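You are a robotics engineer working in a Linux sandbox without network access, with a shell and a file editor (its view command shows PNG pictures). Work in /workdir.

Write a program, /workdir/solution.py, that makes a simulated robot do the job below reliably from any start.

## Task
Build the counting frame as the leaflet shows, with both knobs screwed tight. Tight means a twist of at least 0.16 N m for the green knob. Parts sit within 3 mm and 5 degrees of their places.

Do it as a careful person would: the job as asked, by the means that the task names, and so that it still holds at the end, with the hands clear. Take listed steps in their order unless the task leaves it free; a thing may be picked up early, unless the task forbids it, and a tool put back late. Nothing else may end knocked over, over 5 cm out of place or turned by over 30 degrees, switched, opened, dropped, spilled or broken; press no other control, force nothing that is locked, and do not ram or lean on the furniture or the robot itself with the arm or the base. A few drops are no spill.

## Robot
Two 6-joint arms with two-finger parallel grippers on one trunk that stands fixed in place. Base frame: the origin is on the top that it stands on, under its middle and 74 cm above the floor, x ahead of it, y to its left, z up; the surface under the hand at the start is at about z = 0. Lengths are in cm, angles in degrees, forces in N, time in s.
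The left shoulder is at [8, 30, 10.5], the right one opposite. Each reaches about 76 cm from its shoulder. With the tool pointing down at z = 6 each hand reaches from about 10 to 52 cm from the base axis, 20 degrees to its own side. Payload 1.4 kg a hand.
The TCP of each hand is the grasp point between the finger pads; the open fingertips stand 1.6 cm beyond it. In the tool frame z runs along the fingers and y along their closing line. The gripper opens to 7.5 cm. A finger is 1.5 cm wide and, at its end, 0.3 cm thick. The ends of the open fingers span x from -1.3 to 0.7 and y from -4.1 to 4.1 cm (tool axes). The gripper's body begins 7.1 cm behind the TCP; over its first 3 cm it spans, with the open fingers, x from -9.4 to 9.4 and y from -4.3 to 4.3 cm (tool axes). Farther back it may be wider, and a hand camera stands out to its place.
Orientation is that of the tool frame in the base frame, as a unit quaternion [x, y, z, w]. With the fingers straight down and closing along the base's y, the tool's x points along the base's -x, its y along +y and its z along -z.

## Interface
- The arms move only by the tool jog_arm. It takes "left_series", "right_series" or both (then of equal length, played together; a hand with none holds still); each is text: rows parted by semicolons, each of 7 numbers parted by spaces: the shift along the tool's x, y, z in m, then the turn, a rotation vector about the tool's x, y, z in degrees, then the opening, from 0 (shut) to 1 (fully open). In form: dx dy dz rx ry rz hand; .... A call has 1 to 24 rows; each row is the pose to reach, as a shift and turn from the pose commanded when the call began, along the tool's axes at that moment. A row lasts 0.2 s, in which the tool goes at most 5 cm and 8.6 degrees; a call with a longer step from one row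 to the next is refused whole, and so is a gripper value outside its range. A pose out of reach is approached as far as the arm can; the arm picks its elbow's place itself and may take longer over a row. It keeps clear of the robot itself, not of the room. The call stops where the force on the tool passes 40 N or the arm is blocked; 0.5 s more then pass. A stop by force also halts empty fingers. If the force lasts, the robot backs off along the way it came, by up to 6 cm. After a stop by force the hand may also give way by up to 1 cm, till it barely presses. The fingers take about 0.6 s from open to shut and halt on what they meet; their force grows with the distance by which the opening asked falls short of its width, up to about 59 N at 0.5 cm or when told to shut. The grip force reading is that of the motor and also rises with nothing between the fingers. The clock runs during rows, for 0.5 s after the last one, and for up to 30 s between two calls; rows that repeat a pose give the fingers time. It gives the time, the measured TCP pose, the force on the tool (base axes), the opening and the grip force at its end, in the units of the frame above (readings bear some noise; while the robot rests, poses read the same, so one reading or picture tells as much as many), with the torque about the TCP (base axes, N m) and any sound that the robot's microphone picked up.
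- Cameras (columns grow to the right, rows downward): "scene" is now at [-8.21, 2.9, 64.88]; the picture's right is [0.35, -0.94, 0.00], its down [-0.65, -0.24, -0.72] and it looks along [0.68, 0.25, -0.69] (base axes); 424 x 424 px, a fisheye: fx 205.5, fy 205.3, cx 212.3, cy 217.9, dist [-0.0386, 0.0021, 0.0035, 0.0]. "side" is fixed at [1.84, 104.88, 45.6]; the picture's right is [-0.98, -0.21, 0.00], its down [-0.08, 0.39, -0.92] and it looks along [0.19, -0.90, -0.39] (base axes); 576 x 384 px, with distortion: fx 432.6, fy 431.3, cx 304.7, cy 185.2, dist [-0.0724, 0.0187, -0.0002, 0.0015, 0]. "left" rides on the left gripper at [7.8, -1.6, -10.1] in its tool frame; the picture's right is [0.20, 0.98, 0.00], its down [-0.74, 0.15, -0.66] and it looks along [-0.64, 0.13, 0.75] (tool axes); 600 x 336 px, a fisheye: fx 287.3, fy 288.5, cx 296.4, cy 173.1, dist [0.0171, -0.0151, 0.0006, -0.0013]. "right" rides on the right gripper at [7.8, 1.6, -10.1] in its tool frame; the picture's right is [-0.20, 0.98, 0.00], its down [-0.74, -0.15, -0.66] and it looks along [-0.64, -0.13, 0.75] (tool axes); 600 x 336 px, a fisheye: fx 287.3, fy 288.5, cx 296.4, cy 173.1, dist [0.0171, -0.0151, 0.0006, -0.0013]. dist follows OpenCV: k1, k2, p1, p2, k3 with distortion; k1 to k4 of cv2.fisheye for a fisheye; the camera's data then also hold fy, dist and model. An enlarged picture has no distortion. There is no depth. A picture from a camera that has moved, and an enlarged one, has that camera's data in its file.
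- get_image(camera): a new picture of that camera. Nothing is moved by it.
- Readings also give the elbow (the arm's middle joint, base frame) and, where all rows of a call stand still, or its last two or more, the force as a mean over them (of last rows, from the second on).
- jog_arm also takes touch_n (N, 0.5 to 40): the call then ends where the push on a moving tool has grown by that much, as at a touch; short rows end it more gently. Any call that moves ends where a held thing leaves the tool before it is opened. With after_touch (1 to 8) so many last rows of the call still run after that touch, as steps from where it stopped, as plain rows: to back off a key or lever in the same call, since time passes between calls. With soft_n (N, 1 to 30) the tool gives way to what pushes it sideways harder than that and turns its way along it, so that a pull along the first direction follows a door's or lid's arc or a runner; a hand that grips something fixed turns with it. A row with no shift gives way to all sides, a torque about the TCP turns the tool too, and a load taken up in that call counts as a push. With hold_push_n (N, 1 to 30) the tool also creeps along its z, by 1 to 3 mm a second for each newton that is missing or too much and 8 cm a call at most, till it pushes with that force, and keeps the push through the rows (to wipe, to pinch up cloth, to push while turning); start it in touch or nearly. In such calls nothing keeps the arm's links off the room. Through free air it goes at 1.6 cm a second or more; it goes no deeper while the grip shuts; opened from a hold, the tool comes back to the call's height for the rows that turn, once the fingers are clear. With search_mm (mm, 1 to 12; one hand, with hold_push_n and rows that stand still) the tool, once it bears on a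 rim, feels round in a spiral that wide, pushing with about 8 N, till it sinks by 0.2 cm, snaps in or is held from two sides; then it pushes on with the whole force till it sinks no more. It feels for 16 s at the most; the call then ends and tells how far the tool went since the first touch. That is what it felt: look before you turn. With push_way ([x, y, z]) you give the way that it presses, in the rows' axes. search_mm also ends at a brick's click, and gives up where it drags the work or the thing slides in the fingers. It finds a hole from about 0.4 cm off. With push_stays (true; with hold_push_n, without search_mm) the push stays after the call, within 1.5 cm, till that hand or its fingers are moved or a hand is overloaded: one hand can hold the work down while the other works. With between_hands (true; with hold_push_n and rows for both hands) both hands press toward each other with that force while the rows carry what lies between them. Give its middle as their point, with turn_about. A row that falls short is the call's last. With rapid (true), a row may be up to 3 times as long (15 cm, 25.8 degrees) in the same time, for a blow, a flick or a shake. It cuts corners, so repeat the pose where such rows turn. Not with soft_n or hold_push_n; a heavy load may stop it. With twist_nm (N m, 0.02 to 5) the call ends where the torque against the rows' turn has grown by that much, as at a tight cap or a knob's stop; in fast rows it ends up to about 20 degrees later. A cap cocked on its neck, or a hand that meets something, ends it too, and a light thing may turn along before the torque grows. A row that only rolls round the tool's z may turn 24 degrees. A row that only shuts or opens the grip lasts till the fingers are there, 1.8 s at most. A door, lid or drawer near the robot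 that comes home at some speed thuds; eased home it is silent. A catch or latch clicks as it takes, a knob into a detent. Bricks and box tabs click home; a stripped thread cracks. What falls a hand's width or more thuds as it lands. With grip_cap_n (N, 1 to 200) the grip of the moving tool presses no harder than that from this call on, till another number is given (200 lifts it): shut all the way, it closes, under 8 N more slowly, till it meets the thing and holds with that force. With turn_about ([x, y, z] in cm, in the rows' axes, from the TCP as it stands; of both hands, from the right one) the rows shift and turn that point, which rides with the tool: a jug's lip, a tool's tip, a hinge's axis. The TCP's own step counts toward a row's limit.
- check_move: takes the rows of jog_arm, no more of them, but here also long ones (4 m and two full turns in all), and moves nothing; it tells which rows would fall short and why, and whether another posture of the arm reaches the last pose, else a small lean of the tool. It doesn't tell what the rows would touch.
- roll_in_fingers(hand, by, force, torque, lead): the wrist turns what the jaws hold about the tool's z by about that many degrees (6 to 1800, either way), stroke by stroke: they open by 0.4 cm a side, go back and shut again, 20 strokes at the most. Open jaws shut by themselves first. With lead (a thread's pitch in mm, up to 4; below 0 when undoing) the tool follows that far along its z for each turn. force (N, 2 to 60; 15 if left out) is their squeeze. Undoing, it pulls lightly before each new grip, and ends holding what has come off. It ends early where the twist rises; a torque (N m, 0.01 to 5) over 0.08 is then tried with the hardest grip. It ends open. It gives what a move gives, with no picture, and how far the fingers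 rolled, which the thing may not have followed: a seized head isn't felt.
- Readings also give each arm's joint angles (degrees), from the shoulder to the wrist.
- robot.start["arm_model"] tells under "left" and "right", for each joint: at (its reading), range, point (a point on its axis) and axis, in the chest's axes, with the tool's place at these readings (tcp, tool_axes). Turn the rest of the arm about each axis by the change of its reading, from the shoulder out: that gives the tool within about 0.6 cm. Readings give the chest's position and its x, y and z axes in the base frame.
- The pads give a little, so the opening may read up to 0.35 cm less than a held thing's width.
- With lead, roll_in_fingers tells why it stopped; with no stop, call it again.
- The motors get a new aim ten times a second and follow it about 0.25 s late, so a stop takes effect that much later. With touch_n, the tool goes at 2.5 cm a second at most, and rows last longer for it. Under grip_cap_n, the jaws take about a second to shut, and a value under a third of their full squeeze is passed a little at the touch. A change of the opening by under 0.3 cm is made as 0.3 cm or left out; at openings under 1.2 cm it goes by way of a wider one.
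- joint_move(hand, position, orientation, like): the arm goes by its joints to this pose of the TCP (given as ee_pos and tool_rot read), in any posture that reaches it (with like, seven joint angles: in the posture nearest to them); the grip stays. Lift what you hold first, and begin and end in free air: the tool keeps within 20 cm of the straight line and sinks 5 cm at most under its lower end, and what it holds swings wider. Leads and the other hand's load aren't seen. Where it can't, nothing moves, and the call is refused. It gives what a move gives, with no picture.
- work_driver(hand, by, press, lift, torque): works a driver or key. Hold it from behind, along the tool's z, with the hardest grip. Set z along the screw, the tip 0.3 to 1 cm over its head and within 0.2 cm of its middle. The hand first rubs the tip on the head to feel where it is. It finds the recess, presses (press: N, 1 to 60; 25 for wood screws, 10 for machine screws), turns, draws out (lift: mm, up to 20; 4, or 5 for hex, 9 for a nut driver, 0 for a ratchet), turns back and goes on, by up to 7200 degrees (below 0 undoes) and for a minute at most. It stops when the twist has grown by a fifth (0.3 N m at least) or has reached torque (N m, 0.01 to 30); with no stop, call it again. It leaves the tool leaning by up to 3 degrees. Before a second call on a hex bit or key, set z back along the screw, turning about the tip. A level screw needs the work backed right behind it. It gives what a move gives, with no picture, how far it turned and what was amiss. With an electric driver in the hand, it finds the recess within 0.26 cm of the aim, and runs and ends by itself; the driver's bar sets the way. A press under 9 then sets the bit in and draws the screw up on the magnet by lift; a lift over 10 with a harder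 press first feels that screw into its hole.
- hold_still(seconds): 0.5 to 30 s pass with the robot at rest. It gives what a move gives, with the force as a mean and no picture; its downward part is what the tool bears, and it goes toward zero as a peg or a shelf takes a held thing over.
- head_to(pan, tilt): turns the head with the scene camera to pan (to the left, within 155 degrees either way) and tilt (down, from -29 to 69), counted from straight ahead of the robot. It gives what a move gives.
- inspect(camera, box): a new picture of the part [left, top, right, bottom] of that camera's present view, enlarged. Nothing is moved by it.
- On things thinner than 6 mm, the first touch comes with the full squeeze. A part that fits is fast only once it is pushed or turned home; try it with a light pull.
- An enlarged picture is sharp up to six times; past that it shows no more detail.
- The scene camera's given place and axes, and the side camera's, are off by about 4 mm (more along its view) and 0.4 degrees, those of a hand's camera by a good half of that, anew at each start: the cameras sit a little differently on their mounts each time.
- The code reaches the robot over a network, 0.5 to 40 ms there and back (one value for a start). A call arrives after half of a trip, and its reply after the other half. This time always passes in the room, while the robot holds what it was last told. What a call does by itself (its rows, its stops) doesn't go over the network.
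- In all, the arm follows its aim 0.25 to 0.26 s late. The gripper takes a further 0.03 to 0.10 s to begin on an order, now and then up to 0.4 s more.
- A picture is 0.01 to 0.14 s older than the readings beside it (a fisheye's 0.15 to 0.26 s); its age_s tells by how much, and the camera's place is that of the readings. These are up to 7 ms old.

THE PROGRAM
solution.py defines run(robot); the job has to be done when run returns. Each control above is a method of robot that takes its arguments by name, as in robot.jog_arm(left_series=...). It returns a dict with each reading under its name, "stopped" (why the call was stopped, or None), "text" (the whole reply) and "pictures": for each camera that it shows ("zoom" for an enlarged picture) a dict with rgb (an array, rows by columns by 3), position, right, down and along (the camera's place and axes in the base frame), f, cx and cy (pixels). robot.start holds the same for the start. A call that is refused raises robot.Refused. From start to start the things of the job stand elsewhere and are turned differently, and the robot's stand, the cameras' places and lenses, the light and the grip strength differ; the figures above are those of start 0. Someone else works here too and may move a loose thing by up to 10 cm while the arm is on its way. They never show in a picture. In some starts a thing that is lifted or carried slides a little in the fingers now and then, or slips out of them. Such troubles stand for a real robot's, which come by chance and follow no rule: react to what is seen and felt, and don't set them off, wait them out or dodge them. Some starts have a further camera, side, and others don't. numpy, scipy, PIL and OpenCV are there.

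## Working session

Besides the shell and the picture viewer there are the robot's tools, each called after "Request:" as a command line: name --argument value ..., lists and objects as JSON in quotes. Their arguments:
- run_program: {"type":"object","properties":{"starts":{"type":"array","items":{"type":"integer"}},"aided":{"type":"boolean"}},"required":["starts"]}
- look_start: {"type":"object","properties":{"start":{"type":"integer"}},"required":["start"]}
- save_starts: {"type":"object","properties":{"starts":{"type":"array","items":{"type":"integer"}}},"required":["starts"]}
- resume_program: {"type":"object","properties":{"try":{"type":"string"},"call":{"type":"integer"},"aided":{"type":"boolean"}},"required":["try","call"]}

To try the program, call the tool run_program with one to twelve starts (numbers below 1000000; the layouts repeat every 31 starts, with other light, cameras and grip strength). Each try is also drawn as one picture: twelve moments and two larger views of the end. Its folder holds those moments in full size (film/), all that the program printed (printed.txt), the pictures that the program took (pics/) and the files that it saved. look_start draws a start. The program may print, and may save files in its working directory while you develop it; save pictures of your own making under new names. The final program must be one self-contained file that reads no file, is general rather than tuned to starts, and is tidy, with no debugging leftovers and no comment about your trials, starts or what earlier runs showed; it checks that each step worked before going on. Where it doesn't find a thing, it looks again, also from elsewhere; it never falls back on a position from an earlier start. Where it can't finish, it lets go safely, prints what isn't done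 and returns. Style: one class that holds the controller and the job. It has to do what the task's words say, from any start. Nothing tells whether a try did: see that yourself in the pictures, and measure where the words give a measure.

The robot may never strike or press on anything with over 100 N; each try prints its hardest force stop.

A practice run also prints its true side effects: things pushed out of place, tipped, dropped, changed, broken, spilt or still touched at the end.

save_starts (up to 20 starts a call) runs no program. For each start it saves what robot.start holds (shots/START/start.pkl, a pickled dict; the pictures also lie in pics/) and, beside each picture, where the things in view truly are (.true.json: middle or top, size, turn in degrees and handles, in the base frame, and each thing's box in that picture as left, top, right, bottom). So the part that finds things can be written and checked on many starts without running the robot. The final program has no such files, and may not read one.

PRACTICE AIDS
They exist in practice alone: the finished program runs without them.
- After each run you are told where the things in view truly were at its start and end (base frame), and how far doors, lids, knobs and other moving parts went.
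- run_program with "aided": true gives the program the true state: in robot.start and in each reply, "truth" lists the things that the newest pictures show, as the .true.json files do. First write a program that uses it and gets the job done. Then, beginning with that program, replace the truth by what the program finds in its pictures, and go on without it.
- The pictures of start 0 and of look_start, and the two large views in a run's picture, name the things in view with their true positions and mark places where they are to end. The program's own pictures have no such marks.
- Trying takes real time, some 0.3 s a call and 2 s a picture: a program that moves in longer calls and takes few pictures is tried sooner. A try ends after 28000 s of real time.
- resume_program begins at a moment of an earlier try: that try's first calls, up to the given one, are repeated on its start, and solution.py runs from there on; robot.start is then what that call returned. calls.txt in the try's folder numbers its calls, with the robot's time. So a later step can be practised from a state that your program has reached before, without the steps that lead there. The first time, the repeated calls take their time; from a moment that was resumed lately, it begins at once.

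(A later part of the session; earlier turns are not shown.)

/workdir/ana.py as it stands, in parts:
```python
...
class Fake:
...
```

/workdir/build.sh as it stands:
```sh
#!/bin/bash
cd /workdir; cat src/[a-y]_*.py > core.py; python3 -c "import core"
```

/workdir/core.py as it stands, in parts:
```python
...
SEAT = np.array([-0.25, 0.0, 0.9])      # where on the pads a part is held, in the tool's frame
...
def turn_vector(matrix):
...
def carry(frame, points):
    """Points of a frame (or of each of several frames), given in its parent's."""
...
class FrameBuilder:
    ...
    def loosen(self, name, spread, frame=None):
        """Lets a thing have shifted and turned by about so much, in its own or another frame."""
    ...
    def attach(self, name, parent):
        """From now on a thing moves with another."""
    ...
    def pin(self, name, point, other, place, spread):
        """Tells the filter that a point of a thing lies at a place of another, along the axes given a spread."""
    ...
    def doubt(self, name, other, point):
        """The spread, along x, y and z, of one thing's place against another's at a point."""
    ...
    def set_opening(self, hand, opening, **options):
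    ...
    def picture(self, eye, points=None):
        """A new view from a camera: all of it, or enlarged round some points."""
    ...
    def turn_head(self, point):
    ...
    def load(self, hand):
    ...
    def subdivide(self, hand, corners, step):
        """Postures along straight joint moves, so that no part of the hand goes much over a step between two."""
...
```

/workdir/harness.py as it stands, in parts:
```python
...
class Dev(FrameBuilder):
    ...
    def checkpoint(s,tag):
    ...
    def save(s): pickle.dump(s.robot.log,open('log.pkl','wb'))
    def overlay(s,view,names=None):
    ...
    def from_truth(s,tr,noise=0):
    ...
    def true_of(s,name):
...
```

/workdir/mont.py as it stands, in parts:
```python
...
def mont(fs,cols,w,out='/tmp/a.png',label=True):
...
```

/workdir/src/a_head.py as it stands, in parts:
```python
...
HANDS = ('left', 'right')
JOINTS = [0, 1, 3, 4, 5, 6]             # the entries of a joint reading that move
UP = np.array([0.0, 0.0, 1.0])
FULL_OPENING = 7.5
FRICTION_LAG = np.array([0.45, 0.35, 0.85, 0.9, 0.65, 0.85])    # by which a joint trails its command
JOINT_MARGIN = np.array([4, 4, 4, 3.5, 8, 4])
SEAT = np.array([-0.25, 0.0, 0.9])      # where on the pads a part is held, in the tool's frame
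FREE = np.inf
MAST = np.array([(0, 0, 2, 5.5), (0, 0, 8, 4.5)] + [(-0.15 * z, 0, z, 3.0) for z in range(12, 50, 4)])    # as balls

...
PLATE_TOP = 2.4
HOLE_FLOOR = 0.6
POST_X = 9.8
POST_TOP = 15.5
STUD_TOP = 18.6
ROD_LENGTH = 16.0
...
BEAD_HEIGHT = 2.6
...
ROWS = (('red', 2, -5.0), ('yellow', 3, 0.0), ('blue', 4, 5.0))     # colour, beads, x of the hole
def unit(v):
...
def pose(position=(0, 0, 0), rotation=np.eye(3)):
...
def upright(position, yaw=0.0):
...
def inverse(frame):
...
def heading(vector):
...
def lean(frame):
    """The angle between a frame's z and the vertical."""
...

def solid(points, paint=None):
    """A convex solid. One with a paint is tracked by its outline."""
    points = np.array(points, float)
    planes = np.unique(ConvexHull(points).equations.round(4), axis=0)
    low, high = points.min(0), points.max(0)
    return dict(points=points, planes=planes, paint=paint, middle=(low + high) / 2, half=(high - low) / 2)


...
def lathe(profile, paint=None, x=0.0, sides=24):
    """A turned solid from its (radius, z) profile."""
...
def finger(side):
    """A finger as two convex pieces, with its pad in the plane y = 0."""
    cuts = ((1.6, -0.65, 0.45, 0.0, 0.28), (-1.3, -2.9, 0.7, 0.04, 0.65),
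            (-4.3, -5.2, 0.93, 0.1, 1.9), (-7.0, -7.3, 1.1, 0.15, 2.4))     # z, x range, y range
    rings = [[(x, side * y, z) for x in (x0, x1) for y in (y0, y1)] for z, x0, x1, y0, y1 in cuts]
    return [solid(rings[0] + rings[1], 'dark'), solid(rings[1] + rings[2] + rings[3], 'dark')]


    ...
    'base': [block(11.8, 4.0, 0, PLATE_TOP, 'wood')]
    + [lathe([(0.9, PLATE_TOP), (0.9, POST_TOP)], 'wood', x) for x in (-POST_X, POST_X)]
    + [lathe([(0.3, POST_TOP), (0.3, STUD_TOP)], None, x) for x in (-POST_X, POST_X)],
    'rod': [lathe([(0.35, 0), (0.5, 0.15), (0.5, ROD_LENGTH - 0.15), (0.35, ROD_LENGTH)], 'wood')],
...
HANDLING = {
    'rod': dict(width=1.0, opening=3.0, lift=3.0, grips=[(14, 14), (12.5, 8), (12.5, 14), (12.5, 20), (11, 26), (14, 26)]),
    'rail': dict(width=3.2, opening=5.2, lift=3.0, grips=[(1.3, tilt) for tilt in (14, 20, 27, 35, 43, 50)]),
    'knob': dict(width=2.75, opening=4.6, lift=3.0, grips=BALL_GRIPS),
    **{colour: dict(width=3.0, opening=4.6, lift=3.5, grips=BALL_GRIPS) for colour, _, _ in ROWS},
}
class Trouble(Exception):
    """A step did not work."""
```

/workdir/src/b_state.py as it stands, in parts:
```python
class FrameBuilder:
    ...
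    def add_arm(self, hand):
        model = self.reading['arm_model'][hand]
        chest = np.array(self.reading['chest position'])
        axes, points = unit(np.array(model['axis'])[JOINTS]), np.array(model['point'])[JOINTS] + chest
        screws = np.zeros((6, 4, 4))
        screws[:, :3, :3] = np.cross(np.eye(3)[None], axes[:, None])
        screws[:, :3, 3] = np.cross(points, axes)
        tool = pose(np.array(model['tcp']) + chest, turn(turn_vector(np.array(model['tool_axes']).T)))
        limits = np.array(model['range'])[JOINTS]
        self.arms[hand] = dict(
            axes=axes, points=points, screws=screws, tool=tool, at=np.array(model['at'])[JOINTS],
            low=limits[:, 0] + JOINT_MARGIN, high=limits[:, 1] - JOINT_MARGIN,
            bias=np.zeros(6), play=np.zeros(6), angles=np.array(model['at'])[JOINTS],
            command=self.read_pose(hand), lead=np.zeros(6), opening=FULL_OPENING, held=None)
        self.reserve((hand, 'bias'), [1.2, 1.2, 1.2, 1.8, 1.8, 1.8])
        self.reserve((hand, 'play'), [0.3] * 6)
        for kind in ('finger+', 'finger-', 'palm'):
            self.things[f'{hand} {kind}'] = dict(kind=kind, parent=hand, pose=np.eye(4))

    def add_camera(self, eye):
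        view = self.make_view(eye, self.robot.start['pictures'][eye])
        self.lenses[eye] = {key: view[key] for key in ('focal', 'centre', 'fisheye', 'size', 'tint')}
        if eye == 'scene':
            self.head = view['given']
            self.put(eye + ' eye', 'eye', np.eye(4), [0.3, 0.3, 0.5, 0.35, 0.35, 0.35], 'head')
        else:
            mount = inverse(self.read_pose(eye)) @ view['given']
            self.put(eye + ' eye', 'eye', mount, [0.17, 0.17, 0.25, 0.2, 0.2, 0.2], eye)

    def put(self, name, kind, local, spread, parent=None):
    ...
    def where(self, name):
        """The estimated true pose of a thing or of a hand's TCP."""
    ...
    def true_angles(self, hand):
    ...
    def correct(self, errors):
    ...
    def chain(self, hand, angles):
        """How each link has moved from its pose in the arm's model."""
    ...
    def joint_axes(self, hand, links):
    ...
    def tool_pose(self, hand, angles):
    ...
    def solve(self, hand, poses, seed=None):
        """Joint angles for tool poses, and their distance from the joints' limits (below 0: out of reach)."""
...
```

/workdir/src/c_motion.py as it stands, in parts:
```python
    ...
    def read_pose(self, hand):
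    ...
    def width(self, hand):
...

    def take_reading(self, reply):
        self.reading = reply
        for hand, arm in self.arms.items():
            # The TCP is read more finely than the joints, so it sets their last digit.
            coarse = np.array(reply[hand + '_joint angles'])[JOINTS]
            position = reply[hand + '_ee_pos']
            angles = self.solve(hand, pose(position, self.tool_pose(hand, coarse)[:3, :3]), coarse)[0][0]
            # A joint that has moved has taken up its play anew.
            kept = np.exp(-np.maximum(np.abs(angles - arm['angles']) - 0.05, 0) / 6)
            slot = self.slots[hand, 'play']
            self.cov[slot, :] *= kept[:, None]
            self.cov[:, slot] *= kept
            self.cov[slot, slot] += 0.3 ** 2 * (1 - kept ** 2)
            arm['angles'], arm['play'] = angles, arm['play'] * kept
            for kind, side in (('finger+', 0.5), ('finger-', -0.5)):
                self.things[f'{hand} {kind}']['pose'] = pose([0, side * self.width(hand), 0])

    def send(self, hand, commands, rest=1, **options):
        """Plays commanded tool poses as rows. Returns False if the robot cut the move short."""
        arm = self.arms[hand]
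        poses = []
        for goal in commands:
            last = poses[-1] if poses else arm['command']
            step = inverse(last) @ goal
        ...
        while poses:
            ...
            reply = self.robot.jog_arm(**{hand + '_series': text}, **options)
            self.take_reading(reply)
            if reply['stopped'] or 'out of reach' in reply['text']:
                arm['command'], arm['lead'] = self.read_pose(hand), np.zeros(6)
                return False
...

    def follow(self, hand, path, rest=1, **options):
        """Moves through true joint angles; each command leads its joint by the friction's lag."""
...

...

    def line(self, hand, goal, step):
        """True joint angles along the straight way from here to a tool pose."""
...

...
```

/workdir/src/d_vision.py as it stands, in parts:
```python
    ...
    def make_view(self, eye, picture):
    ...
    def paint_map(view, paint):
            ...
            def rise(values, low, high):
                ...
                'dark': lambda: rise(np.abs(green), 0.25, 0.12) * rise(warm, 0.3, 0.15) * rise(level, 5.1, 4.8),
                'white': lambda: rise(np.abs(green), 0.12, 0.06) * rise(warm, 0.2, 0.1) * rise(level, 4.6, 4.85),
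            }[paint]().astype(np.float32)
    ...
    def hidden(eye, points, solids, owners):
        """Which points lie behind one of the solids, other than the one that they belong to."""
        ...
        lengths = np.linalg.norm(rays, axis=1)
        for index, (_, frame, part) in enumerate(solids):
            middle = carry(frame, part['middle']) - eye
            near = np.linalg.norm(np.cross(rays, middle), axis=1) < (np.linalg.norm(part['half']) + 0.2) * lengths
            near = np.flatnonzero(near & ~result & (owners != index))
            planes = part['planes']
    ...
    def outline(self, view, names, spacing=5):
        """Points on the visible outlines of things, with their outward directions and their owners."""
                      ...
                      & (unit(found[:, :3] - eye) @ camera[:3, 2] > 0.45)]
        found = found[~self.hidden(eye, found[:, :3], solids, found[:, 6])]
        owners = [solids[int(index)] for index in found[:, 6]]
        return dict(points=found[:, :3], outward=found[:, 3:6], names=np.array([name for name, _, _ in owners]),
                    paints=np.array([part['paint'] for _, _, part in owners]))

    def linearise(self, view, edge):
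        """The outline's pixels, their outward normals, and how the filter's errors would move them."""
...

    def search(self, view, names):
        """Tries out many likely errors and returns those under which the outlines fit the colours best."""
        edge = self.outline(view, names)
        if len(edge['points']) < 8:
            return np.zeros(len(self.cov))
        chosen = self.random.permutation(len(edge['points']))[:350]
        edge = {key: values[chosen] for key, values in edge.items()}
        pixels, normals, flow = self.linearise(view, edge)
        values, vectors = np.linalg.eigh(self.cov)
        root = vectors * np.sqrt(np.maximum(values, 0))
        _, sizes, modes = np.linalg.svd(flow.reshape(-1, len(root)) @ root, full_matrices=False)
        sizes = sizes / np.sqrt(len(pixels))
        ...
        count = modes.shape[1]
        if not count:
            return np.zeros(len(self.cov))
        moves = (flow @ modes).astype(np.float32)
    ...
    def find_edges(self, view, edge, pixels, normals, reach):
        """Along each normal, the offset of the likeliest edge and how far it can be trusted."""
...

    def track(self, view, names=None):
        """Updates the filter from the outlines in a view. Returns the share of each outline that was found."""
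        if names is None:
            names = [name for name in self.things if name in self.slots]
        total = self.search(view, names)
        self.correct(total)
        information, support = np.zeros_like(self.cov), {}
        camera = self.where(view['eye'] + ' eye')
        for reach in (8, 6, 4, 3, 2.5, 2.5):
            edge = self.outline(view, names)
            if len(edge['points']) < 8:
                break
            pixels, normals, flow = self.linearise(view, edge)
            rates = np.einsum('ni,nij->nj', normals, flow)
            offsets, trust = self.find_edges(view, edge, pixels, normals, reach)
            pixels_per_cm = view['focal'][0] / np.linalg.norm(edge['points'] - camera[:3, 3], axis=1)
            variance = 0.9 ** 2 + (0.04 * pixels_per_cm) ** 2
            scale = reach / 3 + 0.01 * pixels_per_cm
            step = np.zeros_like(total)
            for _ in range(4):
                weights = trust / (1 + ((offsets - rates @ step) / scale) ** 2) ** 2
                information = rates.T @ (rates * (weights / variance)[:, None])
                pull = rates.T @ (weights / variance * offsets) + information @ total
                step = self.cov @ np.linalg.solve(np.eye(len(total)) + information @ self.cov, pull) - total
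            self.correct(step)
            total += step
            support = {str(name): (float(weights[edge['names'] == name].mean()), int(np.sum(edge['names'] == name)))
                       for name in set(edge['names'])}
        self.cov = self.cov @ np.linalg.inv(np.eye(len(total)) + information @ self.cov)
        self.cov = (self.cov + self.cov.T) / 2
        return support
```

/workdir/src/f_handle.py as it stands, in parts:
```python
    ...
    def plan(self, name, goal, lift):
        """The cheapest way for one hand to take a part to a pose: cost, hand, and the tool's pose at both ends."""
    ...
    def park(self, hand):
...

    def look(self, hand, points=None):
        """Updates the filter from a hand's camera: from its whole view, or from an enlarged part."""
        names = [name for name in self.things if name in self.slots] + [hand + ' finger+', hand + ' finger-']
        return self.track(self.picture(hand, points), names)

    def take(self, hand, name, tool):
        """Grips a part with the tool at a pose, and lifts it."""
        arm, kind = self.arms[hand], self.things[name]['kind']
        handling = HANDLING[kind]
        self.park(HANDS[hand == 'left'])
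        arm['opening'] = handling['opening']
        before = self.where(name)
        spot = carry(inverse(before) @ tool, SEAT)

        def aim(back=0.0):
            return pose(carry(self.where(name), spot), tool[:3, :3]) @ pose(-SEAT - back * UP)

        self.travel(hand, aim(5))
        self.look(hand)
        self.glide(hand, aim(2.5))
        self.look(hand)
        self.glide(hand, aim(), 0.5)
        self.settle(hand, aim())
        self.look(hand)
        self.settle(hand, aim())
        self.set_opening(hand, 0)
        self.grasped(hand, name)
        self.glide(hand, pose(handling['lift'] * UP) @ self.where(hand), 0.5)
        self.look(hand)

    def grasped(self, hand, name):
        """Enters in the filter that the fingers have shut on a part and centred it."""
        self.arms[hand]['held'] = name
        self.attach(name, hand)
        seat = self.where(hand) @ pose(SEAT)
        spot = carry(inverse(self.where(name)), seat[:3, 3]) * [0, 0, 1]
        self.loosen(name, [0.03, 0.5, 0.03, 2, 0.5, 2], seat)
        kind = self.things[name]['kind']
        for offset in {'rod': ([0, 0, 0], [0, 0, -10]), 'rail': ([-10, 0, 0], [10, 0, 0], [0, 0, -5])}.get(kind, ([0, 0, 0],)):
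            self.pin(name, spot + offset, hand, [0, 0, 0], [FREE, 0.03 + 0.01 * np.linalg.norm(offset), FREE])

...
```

```bash
cd /workdir; df -h . | tail -1; python3 - <<'E'
p='src/a_head.py'; s=open(p).read()
s=s.replace('''FRICTION_LAG = np.array([0.45, 0.35, 0.85, 0.9, 0.65, 0.85])    # by which a joint trails its command
''','''SHOULDER = np.eye(6)[1]                 # the joint that lifts and lowers the whole arm
''')
s=s.replace('''def solid(points, paint=None):
    """A convex solid. One with a paint is tracked by its outline."""''','''def solid(points, paint=None):
    """A convex solid. One with a paint is tracked by its outline; the paint 'hole' marks a hole's mouth."""''')
s=s.replace("solid(rings[1] + rings[2] + rings[3], 'dark')","solid(rings[1] + rings[2] + rings[3])")
s=s.replace('''    + [lathe([(0.9, PLATE_TOP), (0.9, POST_TOP)], 'wood', x) for x in (-POST_X, POST_X)]
    + [lathe([(0.3, POST_TOP), (0.3, STUD_TOP)], None, x) for x in (-POST_X, POST_X)],''','''    + [lathe([(0.9, PLATE_TOP), (0.9, POST_TOP - 0.12), (0.78, POST_TOP)], 'wood', x) for x in (-POST_X, POST_X)]
    + [lathe([(0.29, POST_TOP), (0.29, STUD_TOP - 0.08), (0.22, STUD_TOP)], 'steel', x) for x in (-POST_X, POST_X)]
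    + [lathe([(0.55, PLATE_TOP - 0.12), (0.55, PLATE_TOP - 0.1)], 'hole', x) for _, _, x in ROWS],''')
open(p,'w').write(s)

p='src/b_state.py'; s=open(p).read()
s=s.replace("command=self.read_pose(hand), lead=np.zeros(6), opening","command=self.read_pose(hand), way=np.zeros(6), trim=np.zeros(6), opening")
s=s.replace('''            mount = inverse(self.read_pose(eye)) @ view['given']
''','''            mount = self.arms[eye]['mount'] = inverse(self.where(eye)) @ view['given']
''')
open(p,'w').write(s)

p='src/c_motion.py'; s=open(p).read()
a=s.index('    def take_reading'); b=s.index('    def send(')
s=s[:a]+'''    def take_reading(self, reply, moved=None):
        self.reading = reply
        for hand, arm in self.arms.items():
            # The TCP is read more finely than the joints, so it sets their last digit.
            coarse = np.array(reply[hand + '_joint angles'])[JOINTS]
            position = reply[hand + '_ee_pos']
            angles = self.solve(hand, pose(position, self.tool_pose(hand, coarse)[:3, :3]), coarse)[0][0]
            if hand == moved:
                # A joint that has moved has taken up its play anew.
                kept = 0.94 * np.exp(-np.abs(angles - arm['angles']) / 8)
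                slot = self.slots[hand, 'play']
                self.cov[slot, :] *= kept[:, None]
                self.cov[:, slot] *= kept
                self.cov[slot, slot] += PLAY ** 2 * (1 - kept ** 2)
                arm['play'] = arm['play'] * kept
            arm['angles'] = angles
            for kind, side in (('finger+', 0.5), ('finger-', -0.5)):
                self.things[f'{hand} {kind}']['pose'] = pose([0, side * self.width(hand), 0])

'''+s[b:]
s=s.replace("self.take_reading(reply)\n            if reply['stopped']","self.take_reading(reply, hand)\n            if reply['stopped']")
s=s.replace("arm['command'], arm['lead'] = self.read_pose(hand), np.zeros(6)","arm['command'], arm['way'] = self.read_pose(hand), np.zeros(6)")
a=s.index('    def follow('); b=s.index('    def line(')
s=s[:a]+'''    def friction(self, hand, angles):
        """By how much each joint trails its command, and how far it sags under it."""
        axes, points = self.joint_axes(hand, self.chain(hand, angles))
        reach = ((points[2] + points[3]) / 2 - points[1]) @ np.cross(axes[1], UP)
        return (np.array([0.41, 0.43 + 0.042 * abs(reach), 0.94, 0.93, 0.82, 0.76]),
                np.array([0, -0.01 * reach, -0.2, 0, -0.05, 0]) + self.arms[hand]['trim'])

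    def follow(self, hand, path, rest=1, **options):
        """Moves through true joint angles; each command leads its joint by the friction's lag."""
        arm = self.arms[hand]
        mark, commands = arm['angles'].copy(), []
        for angles in np.reshape(path, (-1, 6)) - arm['bias'] - arm['play']:
            moved = np.abs(angles - mark) > 0.15
            arm['way'], mark = np.where(moved, np.sign(angles - mark), arm['way']), np.where(moved, angles, mark)
            lag, sag = self.friction(hand, angles)
            commands.append(angles + sag + arm['way'] * lag)
        return self.send(hand, self.tool_pose(hand, np.array(commands)), rest, **options)

    def levers(self, hand, point):
        """How far a point that the hand carries goes for a degree of each joint."""
        axes, points = self.joint_axes(hand, self.chain(hand, self.true_angles(hand)))
        return np.radians(np.cross(axes, point - points))

    def astray(self, hand, posture, points):
        """How far carried points are off the arc on which the shoulder takes them to a posture."""
        error = (posture - self.true_angles(hand)) * (1 - SHOULDER)
        return max(np.linalg.norm(np.cross(error @ levers, unit(levers[1])))
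                   for levers in (self.levers(hand, point) for point in points))

    def settle(self, hand, posture, points, within):
        """Rocks all joints but the shoulder into a posture with a dying swing, which friction cannot hold up."""
        arm = self.arms[hand]
        levers = self.levers(hand, np.mean(points, axis=0))
        signs = np.array([1, 0, 1, -1, -np.sign(levers[0] @ levers[4]), 1])
        swing = np.append(np.linspace(3.2, 0.9, 12) * (-1.0) ** np.arange(12), 0)
        for _ in range(4):
            if self.astray(hand, posture, points) < within and not arm['way'].any():
                break
            wanted = np.where(SHOULDER, arm['angles'], posture - arm['bias'] - arm['play'])
            lag, sag = self.friction(hand, wanted)
            arm['way'] = np.zeros(6)
            self.send(hand, self.tool_pose(hand, wanted + sag + np.outer(swing, signs * lag)), 0)
            arm['trim'] = np.clip(arm['trim'] + 0.6 * (wanted - arm['angles']) * (1 - SHOULDER), -0.5, 0.5)

    def nod(self, hand, angle):
        """Turns the shoulder alone to a true angle. Returns how far short of it the TCP has stopped, downward."""
        arm = self.arms[hand]
        command = self.solve(hand, arm['command'], arm['angles'])[0][0]
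        change = angle - self.true_angles(hand)[1]
        lag, sag = self.friction(hand, arm['angles'])
        lever = np.linalg.norm(self.levers(hand, self.where(hand)[:3, 3])[1])
        commands = np.tile(command, (int(abs(change) * lever / 0.4) + 1, 1))
        commands[:, 1] = arm['angles'][1] + sag[1] + np.sign(change) * lag[1] + np.linspace(0, change, len(commands) + 1)[1:]
        self.send(hand, self.tool_pose(hand, commands))
        return (angle - self.true_angles(hand)[1]) * lever

'''+s[b:]
open(p,'w').write(s)
s=open('src/a_head.py').read().replace("FREE = np.inf\n","PLAY = 0.25                             # by which a joint may differ from its reading from move to move\nFREE = np.inf\n"); open('src/a_head.py','w').write(s)
s=open('src/b_state.py').read().replace("[0.3] * 6","[PLAY] * 6"); open('src/b_state.py','w').write(s)

p='src/d_vision.py'; s=open(p).read()
s=s.replace('''            self.head = view['given']
        return view
''','''            self.head = view['given']
        else:
            arm = self.arms[eye]
            arm['angles'] = self.solve(eye, view['given'] @ inverse(arm['mount']), arm['angles'])[0][0]
        return view
''')
s=s.replace('''                'white':''','''                'steel': lambda: rise(np.abs(green), 0.25, 0.12) * rise(warm, 0.2, 0.05),
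                'hole': lambda: rise(cv2.blur(level, (45, 45)) - level, 0.1, 0.4),
                'white':''')
s=s.replace('''        for index, (_, frame, part) in enumerate(solids):
            middle''','''        for index, (_, frame, part) in enumerate(solids):
            if part['paint'] == 'hole':
                continue
            middle''')
s=s.replace('''        found = found[~self.hidden(eye, found[:, :3], solids, found[:, 6])]
        owners = [solids[int(index)] for index in found[:, 6]]
        return dict(points=found[:, :3], outward=found[:, 3:6], names=np.array([name for name, _, _ in owners]),
                    paints=np.array([part['paint'] for _, _, part in owners]))
''','''        owners = found[:, 6].astype(int)
        edge = dict(points=found[:, :3], outward=found[:, 3:6], owners=owners,
                    names=np.array([name for name, _, _ in solids])[owners],
                    paints=np.array([str(part['paint']) for _, _, part in solids])[owners])
        nearer = 0.5 * (edge['paints'] == 'hole')[:, None] * unit(eye - edge['points'])
        seen = ~self.hidden(eye, edge['points'] + nearer, solids, owners)
        return {key: values[seen] for key, values in edge.items()}
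''')
s=s.replace('''    def search(self, view, names):''','''    def search(self, view, names, root):''')
s=s.replace('''        edge = self.outline(view, names)
        if len(edge['points']) < 8:
            return np.zeros(len(self.cov))
        chosen''','''        edge = self.outline(view, names)
        if len(edge['points']) < 8:
            return np.zeros(len(root))
        chosen''')
s=s.replace('''        values, vectors = np.linalg.eigh(self.cov)
        root = vectors * np.sqrt(np.maximum(values, 0))
''','')
s=s.replace('''        if not count:
            return np.zeros(len(self.cov))''','''        if not count:
            return np.zeros(len(root))''')
s=s.replace("flow.reshape(-1, len(root)) @ root, full","flow.reshape(-1, len(root)) @ root, full")
a=s.index('    def track(')
s=s[:a]+'''    def track(self, view, names=None):
        """Updates the filter from the outlines in a view. Returns the share of each outline that was found."""
        if names is None:
            names = [name for name in self.things if name in self.slots]
        values, vectors = np.linalg.eigh(self.cov)
        root = (vectors * np.sqrt(np.abs(values)))[:, values > 1e-7]
        total = self.search(view, names, root)
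        self.correct(total)
        support, count = {}, root.shape[1]
        for reach in (10, 7, 5, 3.5, 2.5, 2.5):
            edge = self.outline(view, names)
            if len(edge['points']) < 8:
                break
            pixels, normals, flow = self.linearise(view, edge)
            rates = np.einsum('ni,nij->nj', normals, flow)
            eye = self.where(view['eye'] + ' eye')[:3, 3]
            size = view['focal'][0] / np.linalg.norm(edge['points'] - eye, axis=1)       # pixels to the cm
            reach *= max(1, np.median(size) / 35)
            offsets, trust = self.find_edges(view, edge, pixels, normals, reach)
            offsets += rates @ total
            # In any one view, each solid may look a little too large or small, and a little shifted.
            quirks = np.column_stack([np.hypot(0.35, 0.015 * size), normals * np.hypot(0.15, 0.015 * size)[:, None]])
            owned = edge['owners'][:, None] == np.unique(edge['owners'])
            design = np.hstack([rates @ root, (owned[:, :, None] * quirks[:, None]).reshape(len(pixels), -1)])
            misfit = offsets - rates @ total
            for _ in range(3):
                weights = trust / (1 + (misfit / (0.45 * reach)) ** 2) ** 2
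                weighted = design.T * (weights / (0.7 ** 2 + (0.03 * size) ** 2))
                information = weighted @ design + np.eye(len(weighted))
                solution = np.linalg.solve(information, weighted @ offsets)
                misfit = offsets - design @ solution
            self.correct(root @ solution[:count] - total)
            total = root @ solution[:count]
            self.cov = root @ np.linalg.inv(information)[:count, :count] @ root.T
            support = {str(name): (float(weights[edge['names'] == name].mean()), int(np.sum(edge['names'] == name)))
                       for name in set(edge['names'])}
        return support

'''
open(p,'w').write(s)
E
./build.sh
cat > t12.py <<'E'
from harness import *
from ana import Fake
from mont import mont
import glob
def loadpic(f):
    p=json.load(open(f[:-4]+'.json')); p['rgb']=cv2.imread(f)[:,:,::-1].copy(); return p
ims=[]
for st in map(int,sys.argv[1:]):
    s0=pickle.load(open(f'shots/{st}/start.pkl','rb')); b=Dev(Fake(s0)); b.shots=False
    b.from_truth(json.load(open(f'shots/{st}/pics/000_scene.true.json'))['things'])
    for h in HANDS:
        v=b.make_view(h,s0['pictures'][h]); t=time.time()
        sup=b.track(v,[h+' finger+',h+' finger-']); print(st,h,b.things[h+' eye']['pose'][:3,3],{k:round(a,2) for k,(a,n) in sup.items()})
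        sup=b.track(v); print('   ',b.arms[h]['bias'],{k:round(a,2) for k,(a,n) in sup.items()},time.time()-t)
        ims.append(b.overlay(v,list(b.things)))
mont(ims,2,800)
E
python3 t12.py 0 3 9
```

```text
/dev/vda        252G  2.2G   80G   3% /
0 left [  7.9   -1.43 -10.21] {'left finger+': 0.49, 'left finger-': 0.68}
    [-1.17  0.87 -1.1   2.25 -2.09  2.77] {'yellow 3': 0.86, 'red 1': 0.91, 'yellow 2': 0.71, 'blue 4': 0.64, 'rail': 0.78, 'blue 3': 0.6} 0.16329503059387207
0 right [ 7.77  1.87 -9.88] {'right finger-': 0.81, 'right finger+': 0.86}
    [-0.04 -0.12  0.09  0.95 -0.72  0.05] {'knob 2': 0.76, 'rod 3': 0.81} 0.10227704048156738
3 left [ 7.66 -1.47 -9.86] {'left finger+': 0.7, 'left finger-': 0.83}
    [-0.41  0.44  0.2  -0.52  0.19  1.88] {'yellow 3': 0.76, 'yellow 2': 0.73, 'blue 4': 0.88, 'rail': 0.69, 'blue 3': 0.9} 0.12572765350341797
3 right [ 7.45  1.41 -9.96] {'right finger-': 0.77, 'right finger+': 0.29}
    [-0.26 -0.21  0.25 -0.46 -1.64 -1.82] {'knob 2': 0.79, 'rod 1': 0.58, 'rod 2': 0.89, 'rail': 0.8, 'rod 3': 0.09} 0.12925076484680176
9 left [ 7.63 -1.55 -9.93] {'left finger+': 0.73, 'left finger-': 0.86}
    [-0.45  0.46  0.4  -1.16 -1.   -1.41] {'rail': 0.9, 'blue 3': 0.91} 0.10043549537658691
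9 right [ 7.76  1.78 -9.8 ] {'right finger-': 0.69, 'right finger+': 0.51}
    [-0.2  -0.14 -0.18  0.77 -0.43 -0.68] {'rod 2': 0.86, 'rod 1': 0.84, 'rail': 0.73, 'rod 3': 0.79} 0.17556047439575195
```

View /tmp/a.png

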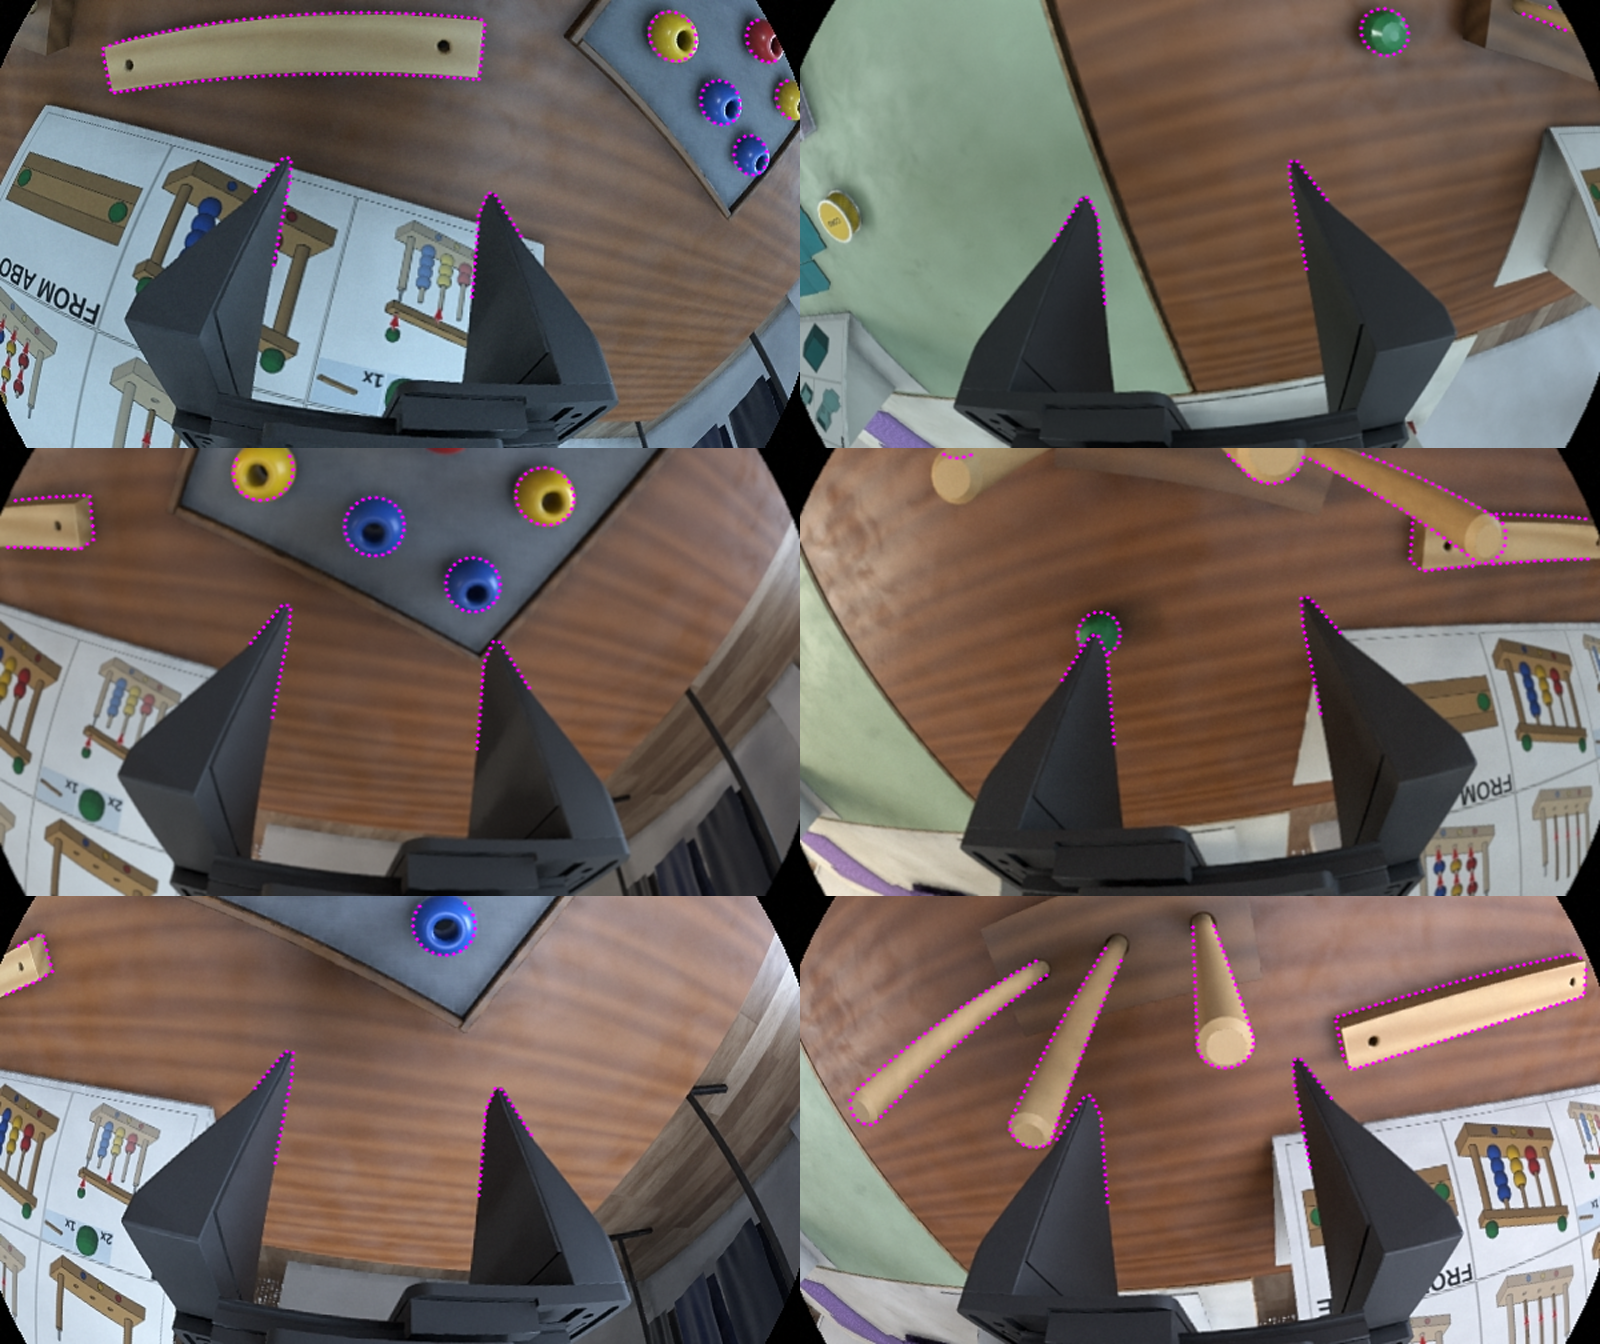

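```bash
cd /workdir; cat > t13.py <<'E'
from harness import *
from ana import Fake
import glob
R={h:[] for h in HANDS}
for f in sorted(glob.glob('shots/*/start.pkl')):
    s0=pickle.load(open(f,'rb')); b=Dev(Fake(s0)); b.shots=False
    for h in HANDS:
        v=b.make_view(h,s0['pictures'][h]); m0=b.things[h+' eye']['pose'].copy()
        sup=b.track(v,[h+' finger+',h+' finger-']); m1=b.things[h+' eye']['pose']
        R[h].append([*(m1[:3,3]-m0[:3,3]),*turn_vector(m1[:3,:3]@m0[:3,:3].T),*[a for a,n in sup.values()],*b.doubt(h+' eye',h,carry(b.where(h),SEAT))])
for h in HANDS: print(h,np.mean(R[h],0),'\n',np.std(R[h],0),np.min(R[h],0)[6:8])
E
python3 t13.py
```

```text
left [-0.06  0.01  0.01  0.04 -0.06 -0.03  0.67  0.73  0.03  0.02  0.08] 
 [0.22 0.14 0.21 0.04 0.04 0.04 0.13 0.15 0.   0.   0.01] [0.22 0.31]
right [-0.15  0.01  0.11 -0.07 -0.06  0.03  0.59  0.74  0.03  0.02  0.08] 
 [0.18 0.12 0.21 0.04 0.06 0.04 0.22 0.04 0.   0.   0.01] [0.13 0.66]
```

```bash
cd /workdir; sed -i 's/^HOLE_FLOOR = 0.6/HOLE_FLOOR = 0.7/' src/a_head.py; python3 - <<'E'
p='src/f_handle.py'; s=open(p).read()
a=s.index('    def look(self')
s=s[:a]+'''    def look(self, hand, points=None):
        """Updates the filter from a hand's camera and then, enlarged round some points, from it and the head's."""
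        support = self.track(self.picture(hand))
        if points is not None:
            self.track(self.picture(hand, points))
            self.look_down(points)
        return support

    def look_down(self, points):
        self.turn_head(np.mean(points, axis=0))
        return self.track(self.picture('scene', points))

    def poise(self, hand, aim, height, spots, within):
        """Lines the hand up at a height over a tool pose, so that the shoulder alone will lower it there.

        The pose is asked of aim after each look; spots are the points of the tool's frame that must be in line.
        Returns the shoulder's angle at that pose and the TCP's way for a degree of it.
        """
        for looks in range(5):
            posture = self.line(hand, aim(), 5)[-1]
            points = carry(self.where(hand), spots)
            lever = np.linalg.norm(self.levers(hand, self.where(hand)[:3, 3])[1])
            raised = posture - SHOULDER * height / lever
            if looks == 4 or looks and self.astray(hand, posture, points) < 1.5 * within:
                return posture[1], lever
            if not looks or np.abs(raised - self.true_angles(hand)).max() > 0.8:
                self.follow(hand, self.subdivide(hand, [self.true_angles(hand), raised], 0.8))
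            self.settle(hand, posture, carry(self.where(hand), spots), within)
            self.look(hand, (carry(aim(), spots)[:, None] + [[3, 3, 3], [-3, -3, -3]]).reshape(-1, 3))

    def take(self, hand, name, tool):
        """Grips a part with the tool at a pose, and lifts it."""
        arm, kind = self.arms[hand], self.things[name]['kind']
        handling = HANDLING[kind]
        self.park(HANDS[hand == 'left'])
        arm['opening'] = handling['opening']
        spot = carry(inverse(self.where(name)) @ tool, SEAT)

        def aim():
            return pose(carry(self.where(name), spot), tool[:3, :3]) @ pose(-SEAT)

        self.travel(hand, aim() @ pose([0, 0, -4.5]))
        self.look(hand)
        angle, _ = self.poise(hand, aim, 0.8, [SEAT], 0.1)
        if self.nod(hand, angle) > 0.2:
            self.nod(hand, angle)
        self.set_opening(hand, 0)
        self.grasped(hand, name)
        self.glide(hand, pose(handling['lift'] * UP) @ self.where(hand), 0.6)
        self.look(hand)

    def grasped(self, hand, name):
        """Enters in the filter that the fingers have shut on a part and centred it."""
        self.arms[hand]['held'] = name
        self.attach(name, hand)
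        seat = self.where(hand) @ pose(SEAT)
        spot = carry(inverse(self.where(name)), seat[:3, 3]) * UP
        self.loosen(name, [0.05, 0.5, 0.1, 2, 1, 2], seat)
        kind = self.things[name]['kind']
        for offset in {'rod': ([0, 0, 0], [0, 0, -10]), 'rail': ([-10, 0, 0], [10, 0, 0], [0, 0, -5])}.get(kind, ([0, 0, 0],)):
            self.pin(name, spot + offset, hand, [0, 0, 0], [FREE, 0.05 + 0.01 * np.linalg.norm(offset), FREE])

    def tool_for(self, hand, goal, plan=None):
        """The tool pose that gives the held part a pose; a round part may turn to suit the planned tool pose."""
        grip = inverse(self.things[self.arms[hand]['held']]['pose'])
        if plan is not None:
            spin = heading(plan[:3, 1]) - heading((goal @ grip)[:3, 1])
            if self.load(hand)[0] == 'rail':
                spin = 180 * round(spin / 180)
            goal = goal @ upright([0, 0, 0], spin)
        return goal @ grip

    def release(self, hand, parent):
        name = self.arms[hand]['held']
        self.attach(name, parent)
        self.arms[hand]['held'] = None
        self.set_opening(hand, HANDLING[self.things[name]['kind']]['opening'])

    def enter(self, hand, goal, plan, spots, depth):
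        """Sets the held part onto or into its mate. It first touches at the pose that goal gives."""
        name = self.arms[hand]['held']

        def aim():
            return self.tool_for(hand, goal(), plan)

        self.travel(hand, pose(1.5 * UP) @ aim())
        self.look(hand)
        for _ in range(3):
            angle, lever = self.poise(hand, aim, 0.9, carry(self.things[name]['pose'], spots), 0.06)
            if self.nod(hand, angle + (depth + 0.3) / lever) < 0.6:
                return
            self.nod(hand, angle - 1.0 / lever)
        raise Trouble(f'the {name} does not go in')

'''
open(p,'w').write(s)
E
cat > src/g_job.py <<'E'
    # ---- The job -------------------------------------------------------------------------

    def on_base(self, x, z):
        return self.where('base') @ pose([x, 0, z])

    def fit_rod(self, name, x):
        _, hand, take, put = self.plan(name, self.on_base(x, HOLE_FLOOR), 3.2)
        self.take(hand, name, take)
        self.enter(hand, lambda: self.on_base(x, PLATE_TOP), put, [[0, 0, 0]], 0.6)
        self.glide(hand, self.tool_for(hand, self.on_base(x, HOLE_FLOOR - 0.1), put), 0.3)
        self.release(hand, 'base')
        self.put(name, 'rod', pose([x, 0, HOLE_FLOOR]), [0.03, 0.03, 0.03, 0.7, 0.7, 0], 'base')
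        self.glide(hand, self.where(hand) @ pose([0, 0, -3]))
        self.look(hand)

    def thread_bead(self, name, rod, count):
        def over_rod(height):
            return pose(carry(self.where(rod), [0, 0, ROD_LENGTH + height]))

        _, hand, take, put = self.plan(name, over_rod(0), 2.8)
        self.take(hand, name, take)
        self.enter(hand, lambda: over_rod(BEAD_HEIGHT / 2), put, [[0, 0, -BEAD_HEIGHT / 2]], 0.7)
        self.glide(hand, self.tool_for(hand, over_rod(-0.8), put), 0.4)
        self.release(hand, 'base')
        x = self.things[rod]['pose'][0, 3]
        self.put(name, self.things[name]['kind'], pose([x, 0, PLATE_TOP + (count + 0.5) * BEAD_HEIGHT]), [0.1, 0.1, 0.05, 0, 0, 0], 'base')
        self.loosen(rod, [0, 0, 0, 0.7, 0.7, 0])
        self.glide(hand, self.where(hand) @ pose([0, 0, -3]))
        self.look(hand)

E
./build.sh
python3 - <<'E'
s=open('/workdir/harness.py').read()
s+='''
class T(Dev):
    """prints what happens"""
    focus='base'
    def track(s,view,names=None):
        e=view['eye']; h=getattr(s,'hand','left'); n=s.focus; held=s.arms[h]['held']
        def rel():
            if held: return carry(s.where(held),[0,0,0])-s.where('base')[:3,3]
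            return s.where(h)[:3,3]-carry(s.where(n),[0,0,13] if 'rod' in n else [0,0,0])
        a=rel(); sup=super().track(view,names)
        print(f'  [{s.robot.n}] see {e} f{view["focal"][0]:.0f} moved',rel()-a,{k:(round(a,2),b) for k,(a,b) in sup.items() if k in(n,'base') or 'finger' in k})
        return sup
    def err(s,hand,goal):
        w=s.where(hand); return f'{w[:3,3]-goal[:3,3]} rot {turn_vector(w[:3,:3]@goal[:3,:3].T)}'
    def settle(s,hand,posture,points,within):
        n=s.robot.n; e=s.astray(hand,posture,points); super().settle(hand,posture,points,within); print(f'  [{s.robot.n}] settle x{s.robot.n-n} {e:.2f} -> {s.astray(hand,posture,points):.2f}',posture-s.true_angles(hand))
    def nod(s,hand,angle):
        a=s.true_angles(hand); r=super().nod(hand,angle); print(f'  [{s.robot.n}] nod short {r:.2f}',s.true_angles(hand)-a,'F',s.reading[hand+'_wrist_force']); return r
    def glide(s,hand,goal,*a,**k):
        r=super().glide(hand,goal,*a,**k); print(f'  [{s.robot.n}] glide',s.err(hand,goal),'F',s.reading[hand+'_wrist_force']); return r
    def travel(s,hand,goal):
        t=time.time(); super().travel(hand,goal); print(f'  [{s.robot.n}] travel',hand,s.err(hand,goal) if np.ndim(goal)==2 else '',s.arms[hand]['angles'].round(),round(time.time()-t,1))
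    def take(s,hand,name,tool):
        s.hand=hand; s.focus=name; print('TAKE',hand,name,tool[:3,3],'tilt',round(180-lean(tool))); super().take(hand,name,tool); print('  width',s.width(hand),'grip',s.things[name]['pose'][:3,3],s.true_of(name))
    def poise(s,hand,*a):
        r=super().poise(hand,*a); print('  poised',s.true_of(s.focus),'|',(s.true_of('base') or '').split('|')[-1]); return r
'''
open('/workdir/harness.py','w').write(s)
E
cat > solution.py <<'E'
import sys; sys.path.insert(0,'/workdir')
from harness import *
def run(robot):
    d=T(robot); d.from_truth(robot.start['truth']); t=time.time()
    for h in HANDS:
        d.track(d.picture(h),[h+' finger+',h+' finger-']); d.look(h)
    try:
        for i,(c,n,x) in enumerate(ROWS):
            d.fit_rod(f'rod {i+1}',x); print(d.true_of(f'rod {i+1}')); d.checkpoint('rod')
        for i,(c,n,x) in enumerate(ROWS):
            for k in range(n):
                d.thread_bead(f'{c} {k+1}',f'rod {i+1}',k); print(d.true_of(f'{c} {k+1}'),d.true_of(f'rod {i+1}')); d.checkpoint('bead')
    finally:
        d.save(); print('time',time.time()-t)
E
```

```text
(no output)
```

Request:
run_program --starts '[0]' --aided true

```text
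start 0: the program crashed; ended at 647 s after 440 calls; force stops 0; side effects: none; picture: runs/013_start0/film.png
truly, at the start (base frame, cm): counting frame base middle [20.0, -1.2, 9.3], turned 74.0 degrees; wooden rod middle [36.1, 1.7, 8.5], turned -99.0 degrees; wooden rod middle [35.4, -2.8, 8.5], turned -99.0 degrees; wooden rod middle [34.8, -7.2, 8.5], turned -99.0 degrees; red wooden bead middle [24.2, 50.7, 1.8], turned -105.0 degrees; red wooden bead middle [16.4, 46.1, 1.8], turned -105.0 degrees; yellow wooden bead middle [19.7, 58.5, 1.8], turned -105.0 degrees; yellow wooden bead middle [28.8, 42.9, 1.8], turned -105.0 degrees; yellow wooden bead middle [25.9, 56.9, 1.8], turned -105.0 degrees; blue wooden bead middle [18.1, 52.3, 1.8], turned -105.0 degrees; blue wooden bead middle [22.6, 44.5, 1.8], turned -105.0 degrees; blue wooden bead middle [32.1, 55.2, 1.8], turned -105.0 degrees; blue wooden bead middle [30.4, 49.0, 1.8], turned -105.0 degrees; top rail middle [37.8, 20.9, 0.9], turned -75.0 degrees; green knob middle [16.0, 20.3, 1.2], turned 100.0 degrees; green knob middle [37.0, -17.0, 1.2], turned 162.0 degrees
truly, at the end (base frame, cm): counting frame base middle [20.0, -1.2, 9.3], turned 74.0 degrees; wooden rod middle [18.6, -6.0, 8.7], turned -130.0 degrees; wooden rod middle [20.0, -1.2, 8.7], turned -98.0 degrees; wooden rod middle [21.4, 3.6, 8.7], turned -71.0 degrees; red wooden bead middle [24.5, 49.2, 1.8], turned -130.0 degrees; red wooden bead middle [15.9, 43.3, 1.8], turned -87.0 degrees; yellow wooden bead middle [19.7, 57.6, 2.0], turned -64.0 degrees; yellow wooden bead middle [28.8, 41.7, 1.8], turned -122.0 degrees; yellow wooden bead middle [26.0, 56.0, 1.8], turned -108.0 degrees; blue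 wooden bead middle [18.1, 52.3, 1.8], turned -105.0 degrees; blue wooden bead middle [22.6, 44.4, 1.8], turned -105.0 degrees; blue wooden bead middle [32.4, 54.9, 1.8], turned -104.0 degrees; blue wooden bead middle [30.6, 48.9, 1.8], turned -105.0 degrees; top rail middle [37.8, 20.9, 0.9], turned -75.0 degrees; green knob middle [16.0, 20.3, 1.2], turned 100.0 degrees; green knob middle [37.0, -17.0, 1.2], turned 162.0 degrees
: (0.65, 170), 'yellow 3': (0.0, 21)}
  poised yellow 3: true [28.8, 41.7, 1.8] yaw -122.0 tilt 0 | est-true [ -9.06 -42.76  17.18] lean 1.6 |  est-true [-0.12 -0.1   0.  ] lean 0.0
  [421] nod short 0.72 [-0.08  2.12  0.15 -0.34 -0.2  -0.05] F [-1.5, 5.4, 1.2]
  [422] nod short 0.17 [ 0.01 -2.53 -0.26  0.06  0.19  0.01] F [0.6, -3.2, -0.1]
  [427] settle x4 0.12 -> 0.02 [ 0.01  1.69 -0.13  0.09 -0.02 -0.01]
  [428] see left f287 moved [ 0.08  0.09 -0.05] {'base': (0.64, 142), 'yellow 3': (0.0, 29)}
  [429] see left f912 moved [-0.02 -0.   -0.01] {'base': (0.59, 60), 'yellow 3': (0.0, 91)}
  [430] see scene f1160 moved [-0.  0. -0.] {'base': (0.63, 170), 'yellow 3': (0.0, 21)}
  poised yellow 3: true [28.8, 41.7, 1.8] yaw -122.0 tilt 0 | est-true [ -9.   -42.74  16.96] lean 1.6 |  est-true [-0.12 -0.1   0.  ] lean 0.0
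  [431] nod short 0.68 [-0.09  2.24 -0.47  0.04 -0.22 -0.08] F [-2.6, 4.9, 0.6]
  [432] nod short 0.10 [-0.07 -2.5  -0.34  0.01  0.1   0.13] F [1.1, -4.0, 1.4]
  [435] settle x2 0.23 -> 0.03 [ 0.04  1.76  0.14 -0.08  0.04 -0.03]
  [436] see left f287 moved [ 0.05  0.09 -0.06] {'base': (0.63, 138), 'yellow 3': (0.0, 29)}
  [437] see left f915 moved [-0.01 -0.    0.  ] {'base': (0.66, 62), 'yellow 3': (0.0, 91)}
  [438] see scene f1160 moved [-0.  0. -0.] {'base': (0.65, 170), 'yellow 3': (0.0, 21)}
  poised yellow 3: true [28.8, 41.7, 1.8] yaw -122.0 tilt 0 | est-true [ -9.04 -42.73  17.16] lean 1.7 |  est-true [-0.12 -0.1   0.  ] lean 0.0
  [439] nod short 0.73 [-0.05  2.19  0.07 -0.48 -0.2  -0.04] F [-2.0, 4.7, 1.2]
  [440] nod short -0.02 [-0.09 -2.19 -0.38  0.13  0.14  0.02] F [1.1, -3.9, 1.6]
time 489.945232629776
Traceback (most recent call last):
  File "solution.py", line 12, in run
    d.thread_bead(f'{c} {k+1}',f'rod {i+1}',k); print(d.true_of(f'{c} {k+1}'),d.true_of(f'rod {i+1}')); d.checkpoint('bead')
    ~~~~~~~~~~~~~^^^^^^^^^^^^^^^^^^^^^^^^^^^^^
  File "/workdir/core.py", line 1040, in thread_bead
    self.enter(hand, lambda: over_rod(BEAD_HEIGHT / 2), put, [[0, 0, -BEAD_HEIGHT / 2]], 0.7)
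    ~~~~~~~~~~^^^^^^^^^^^^^^^^^^^^^^^^^^^^^^^^^^^^^^^^^^^^^^^^^^^^^^^^^^^^^^^^^^^^^^^^^^^^^^^
  File "/workdir/core.py", line 1017, in enter
    raise Trouble(f'the {name} does not go in')
core.Trouble: the yellow 3 does not go in
```

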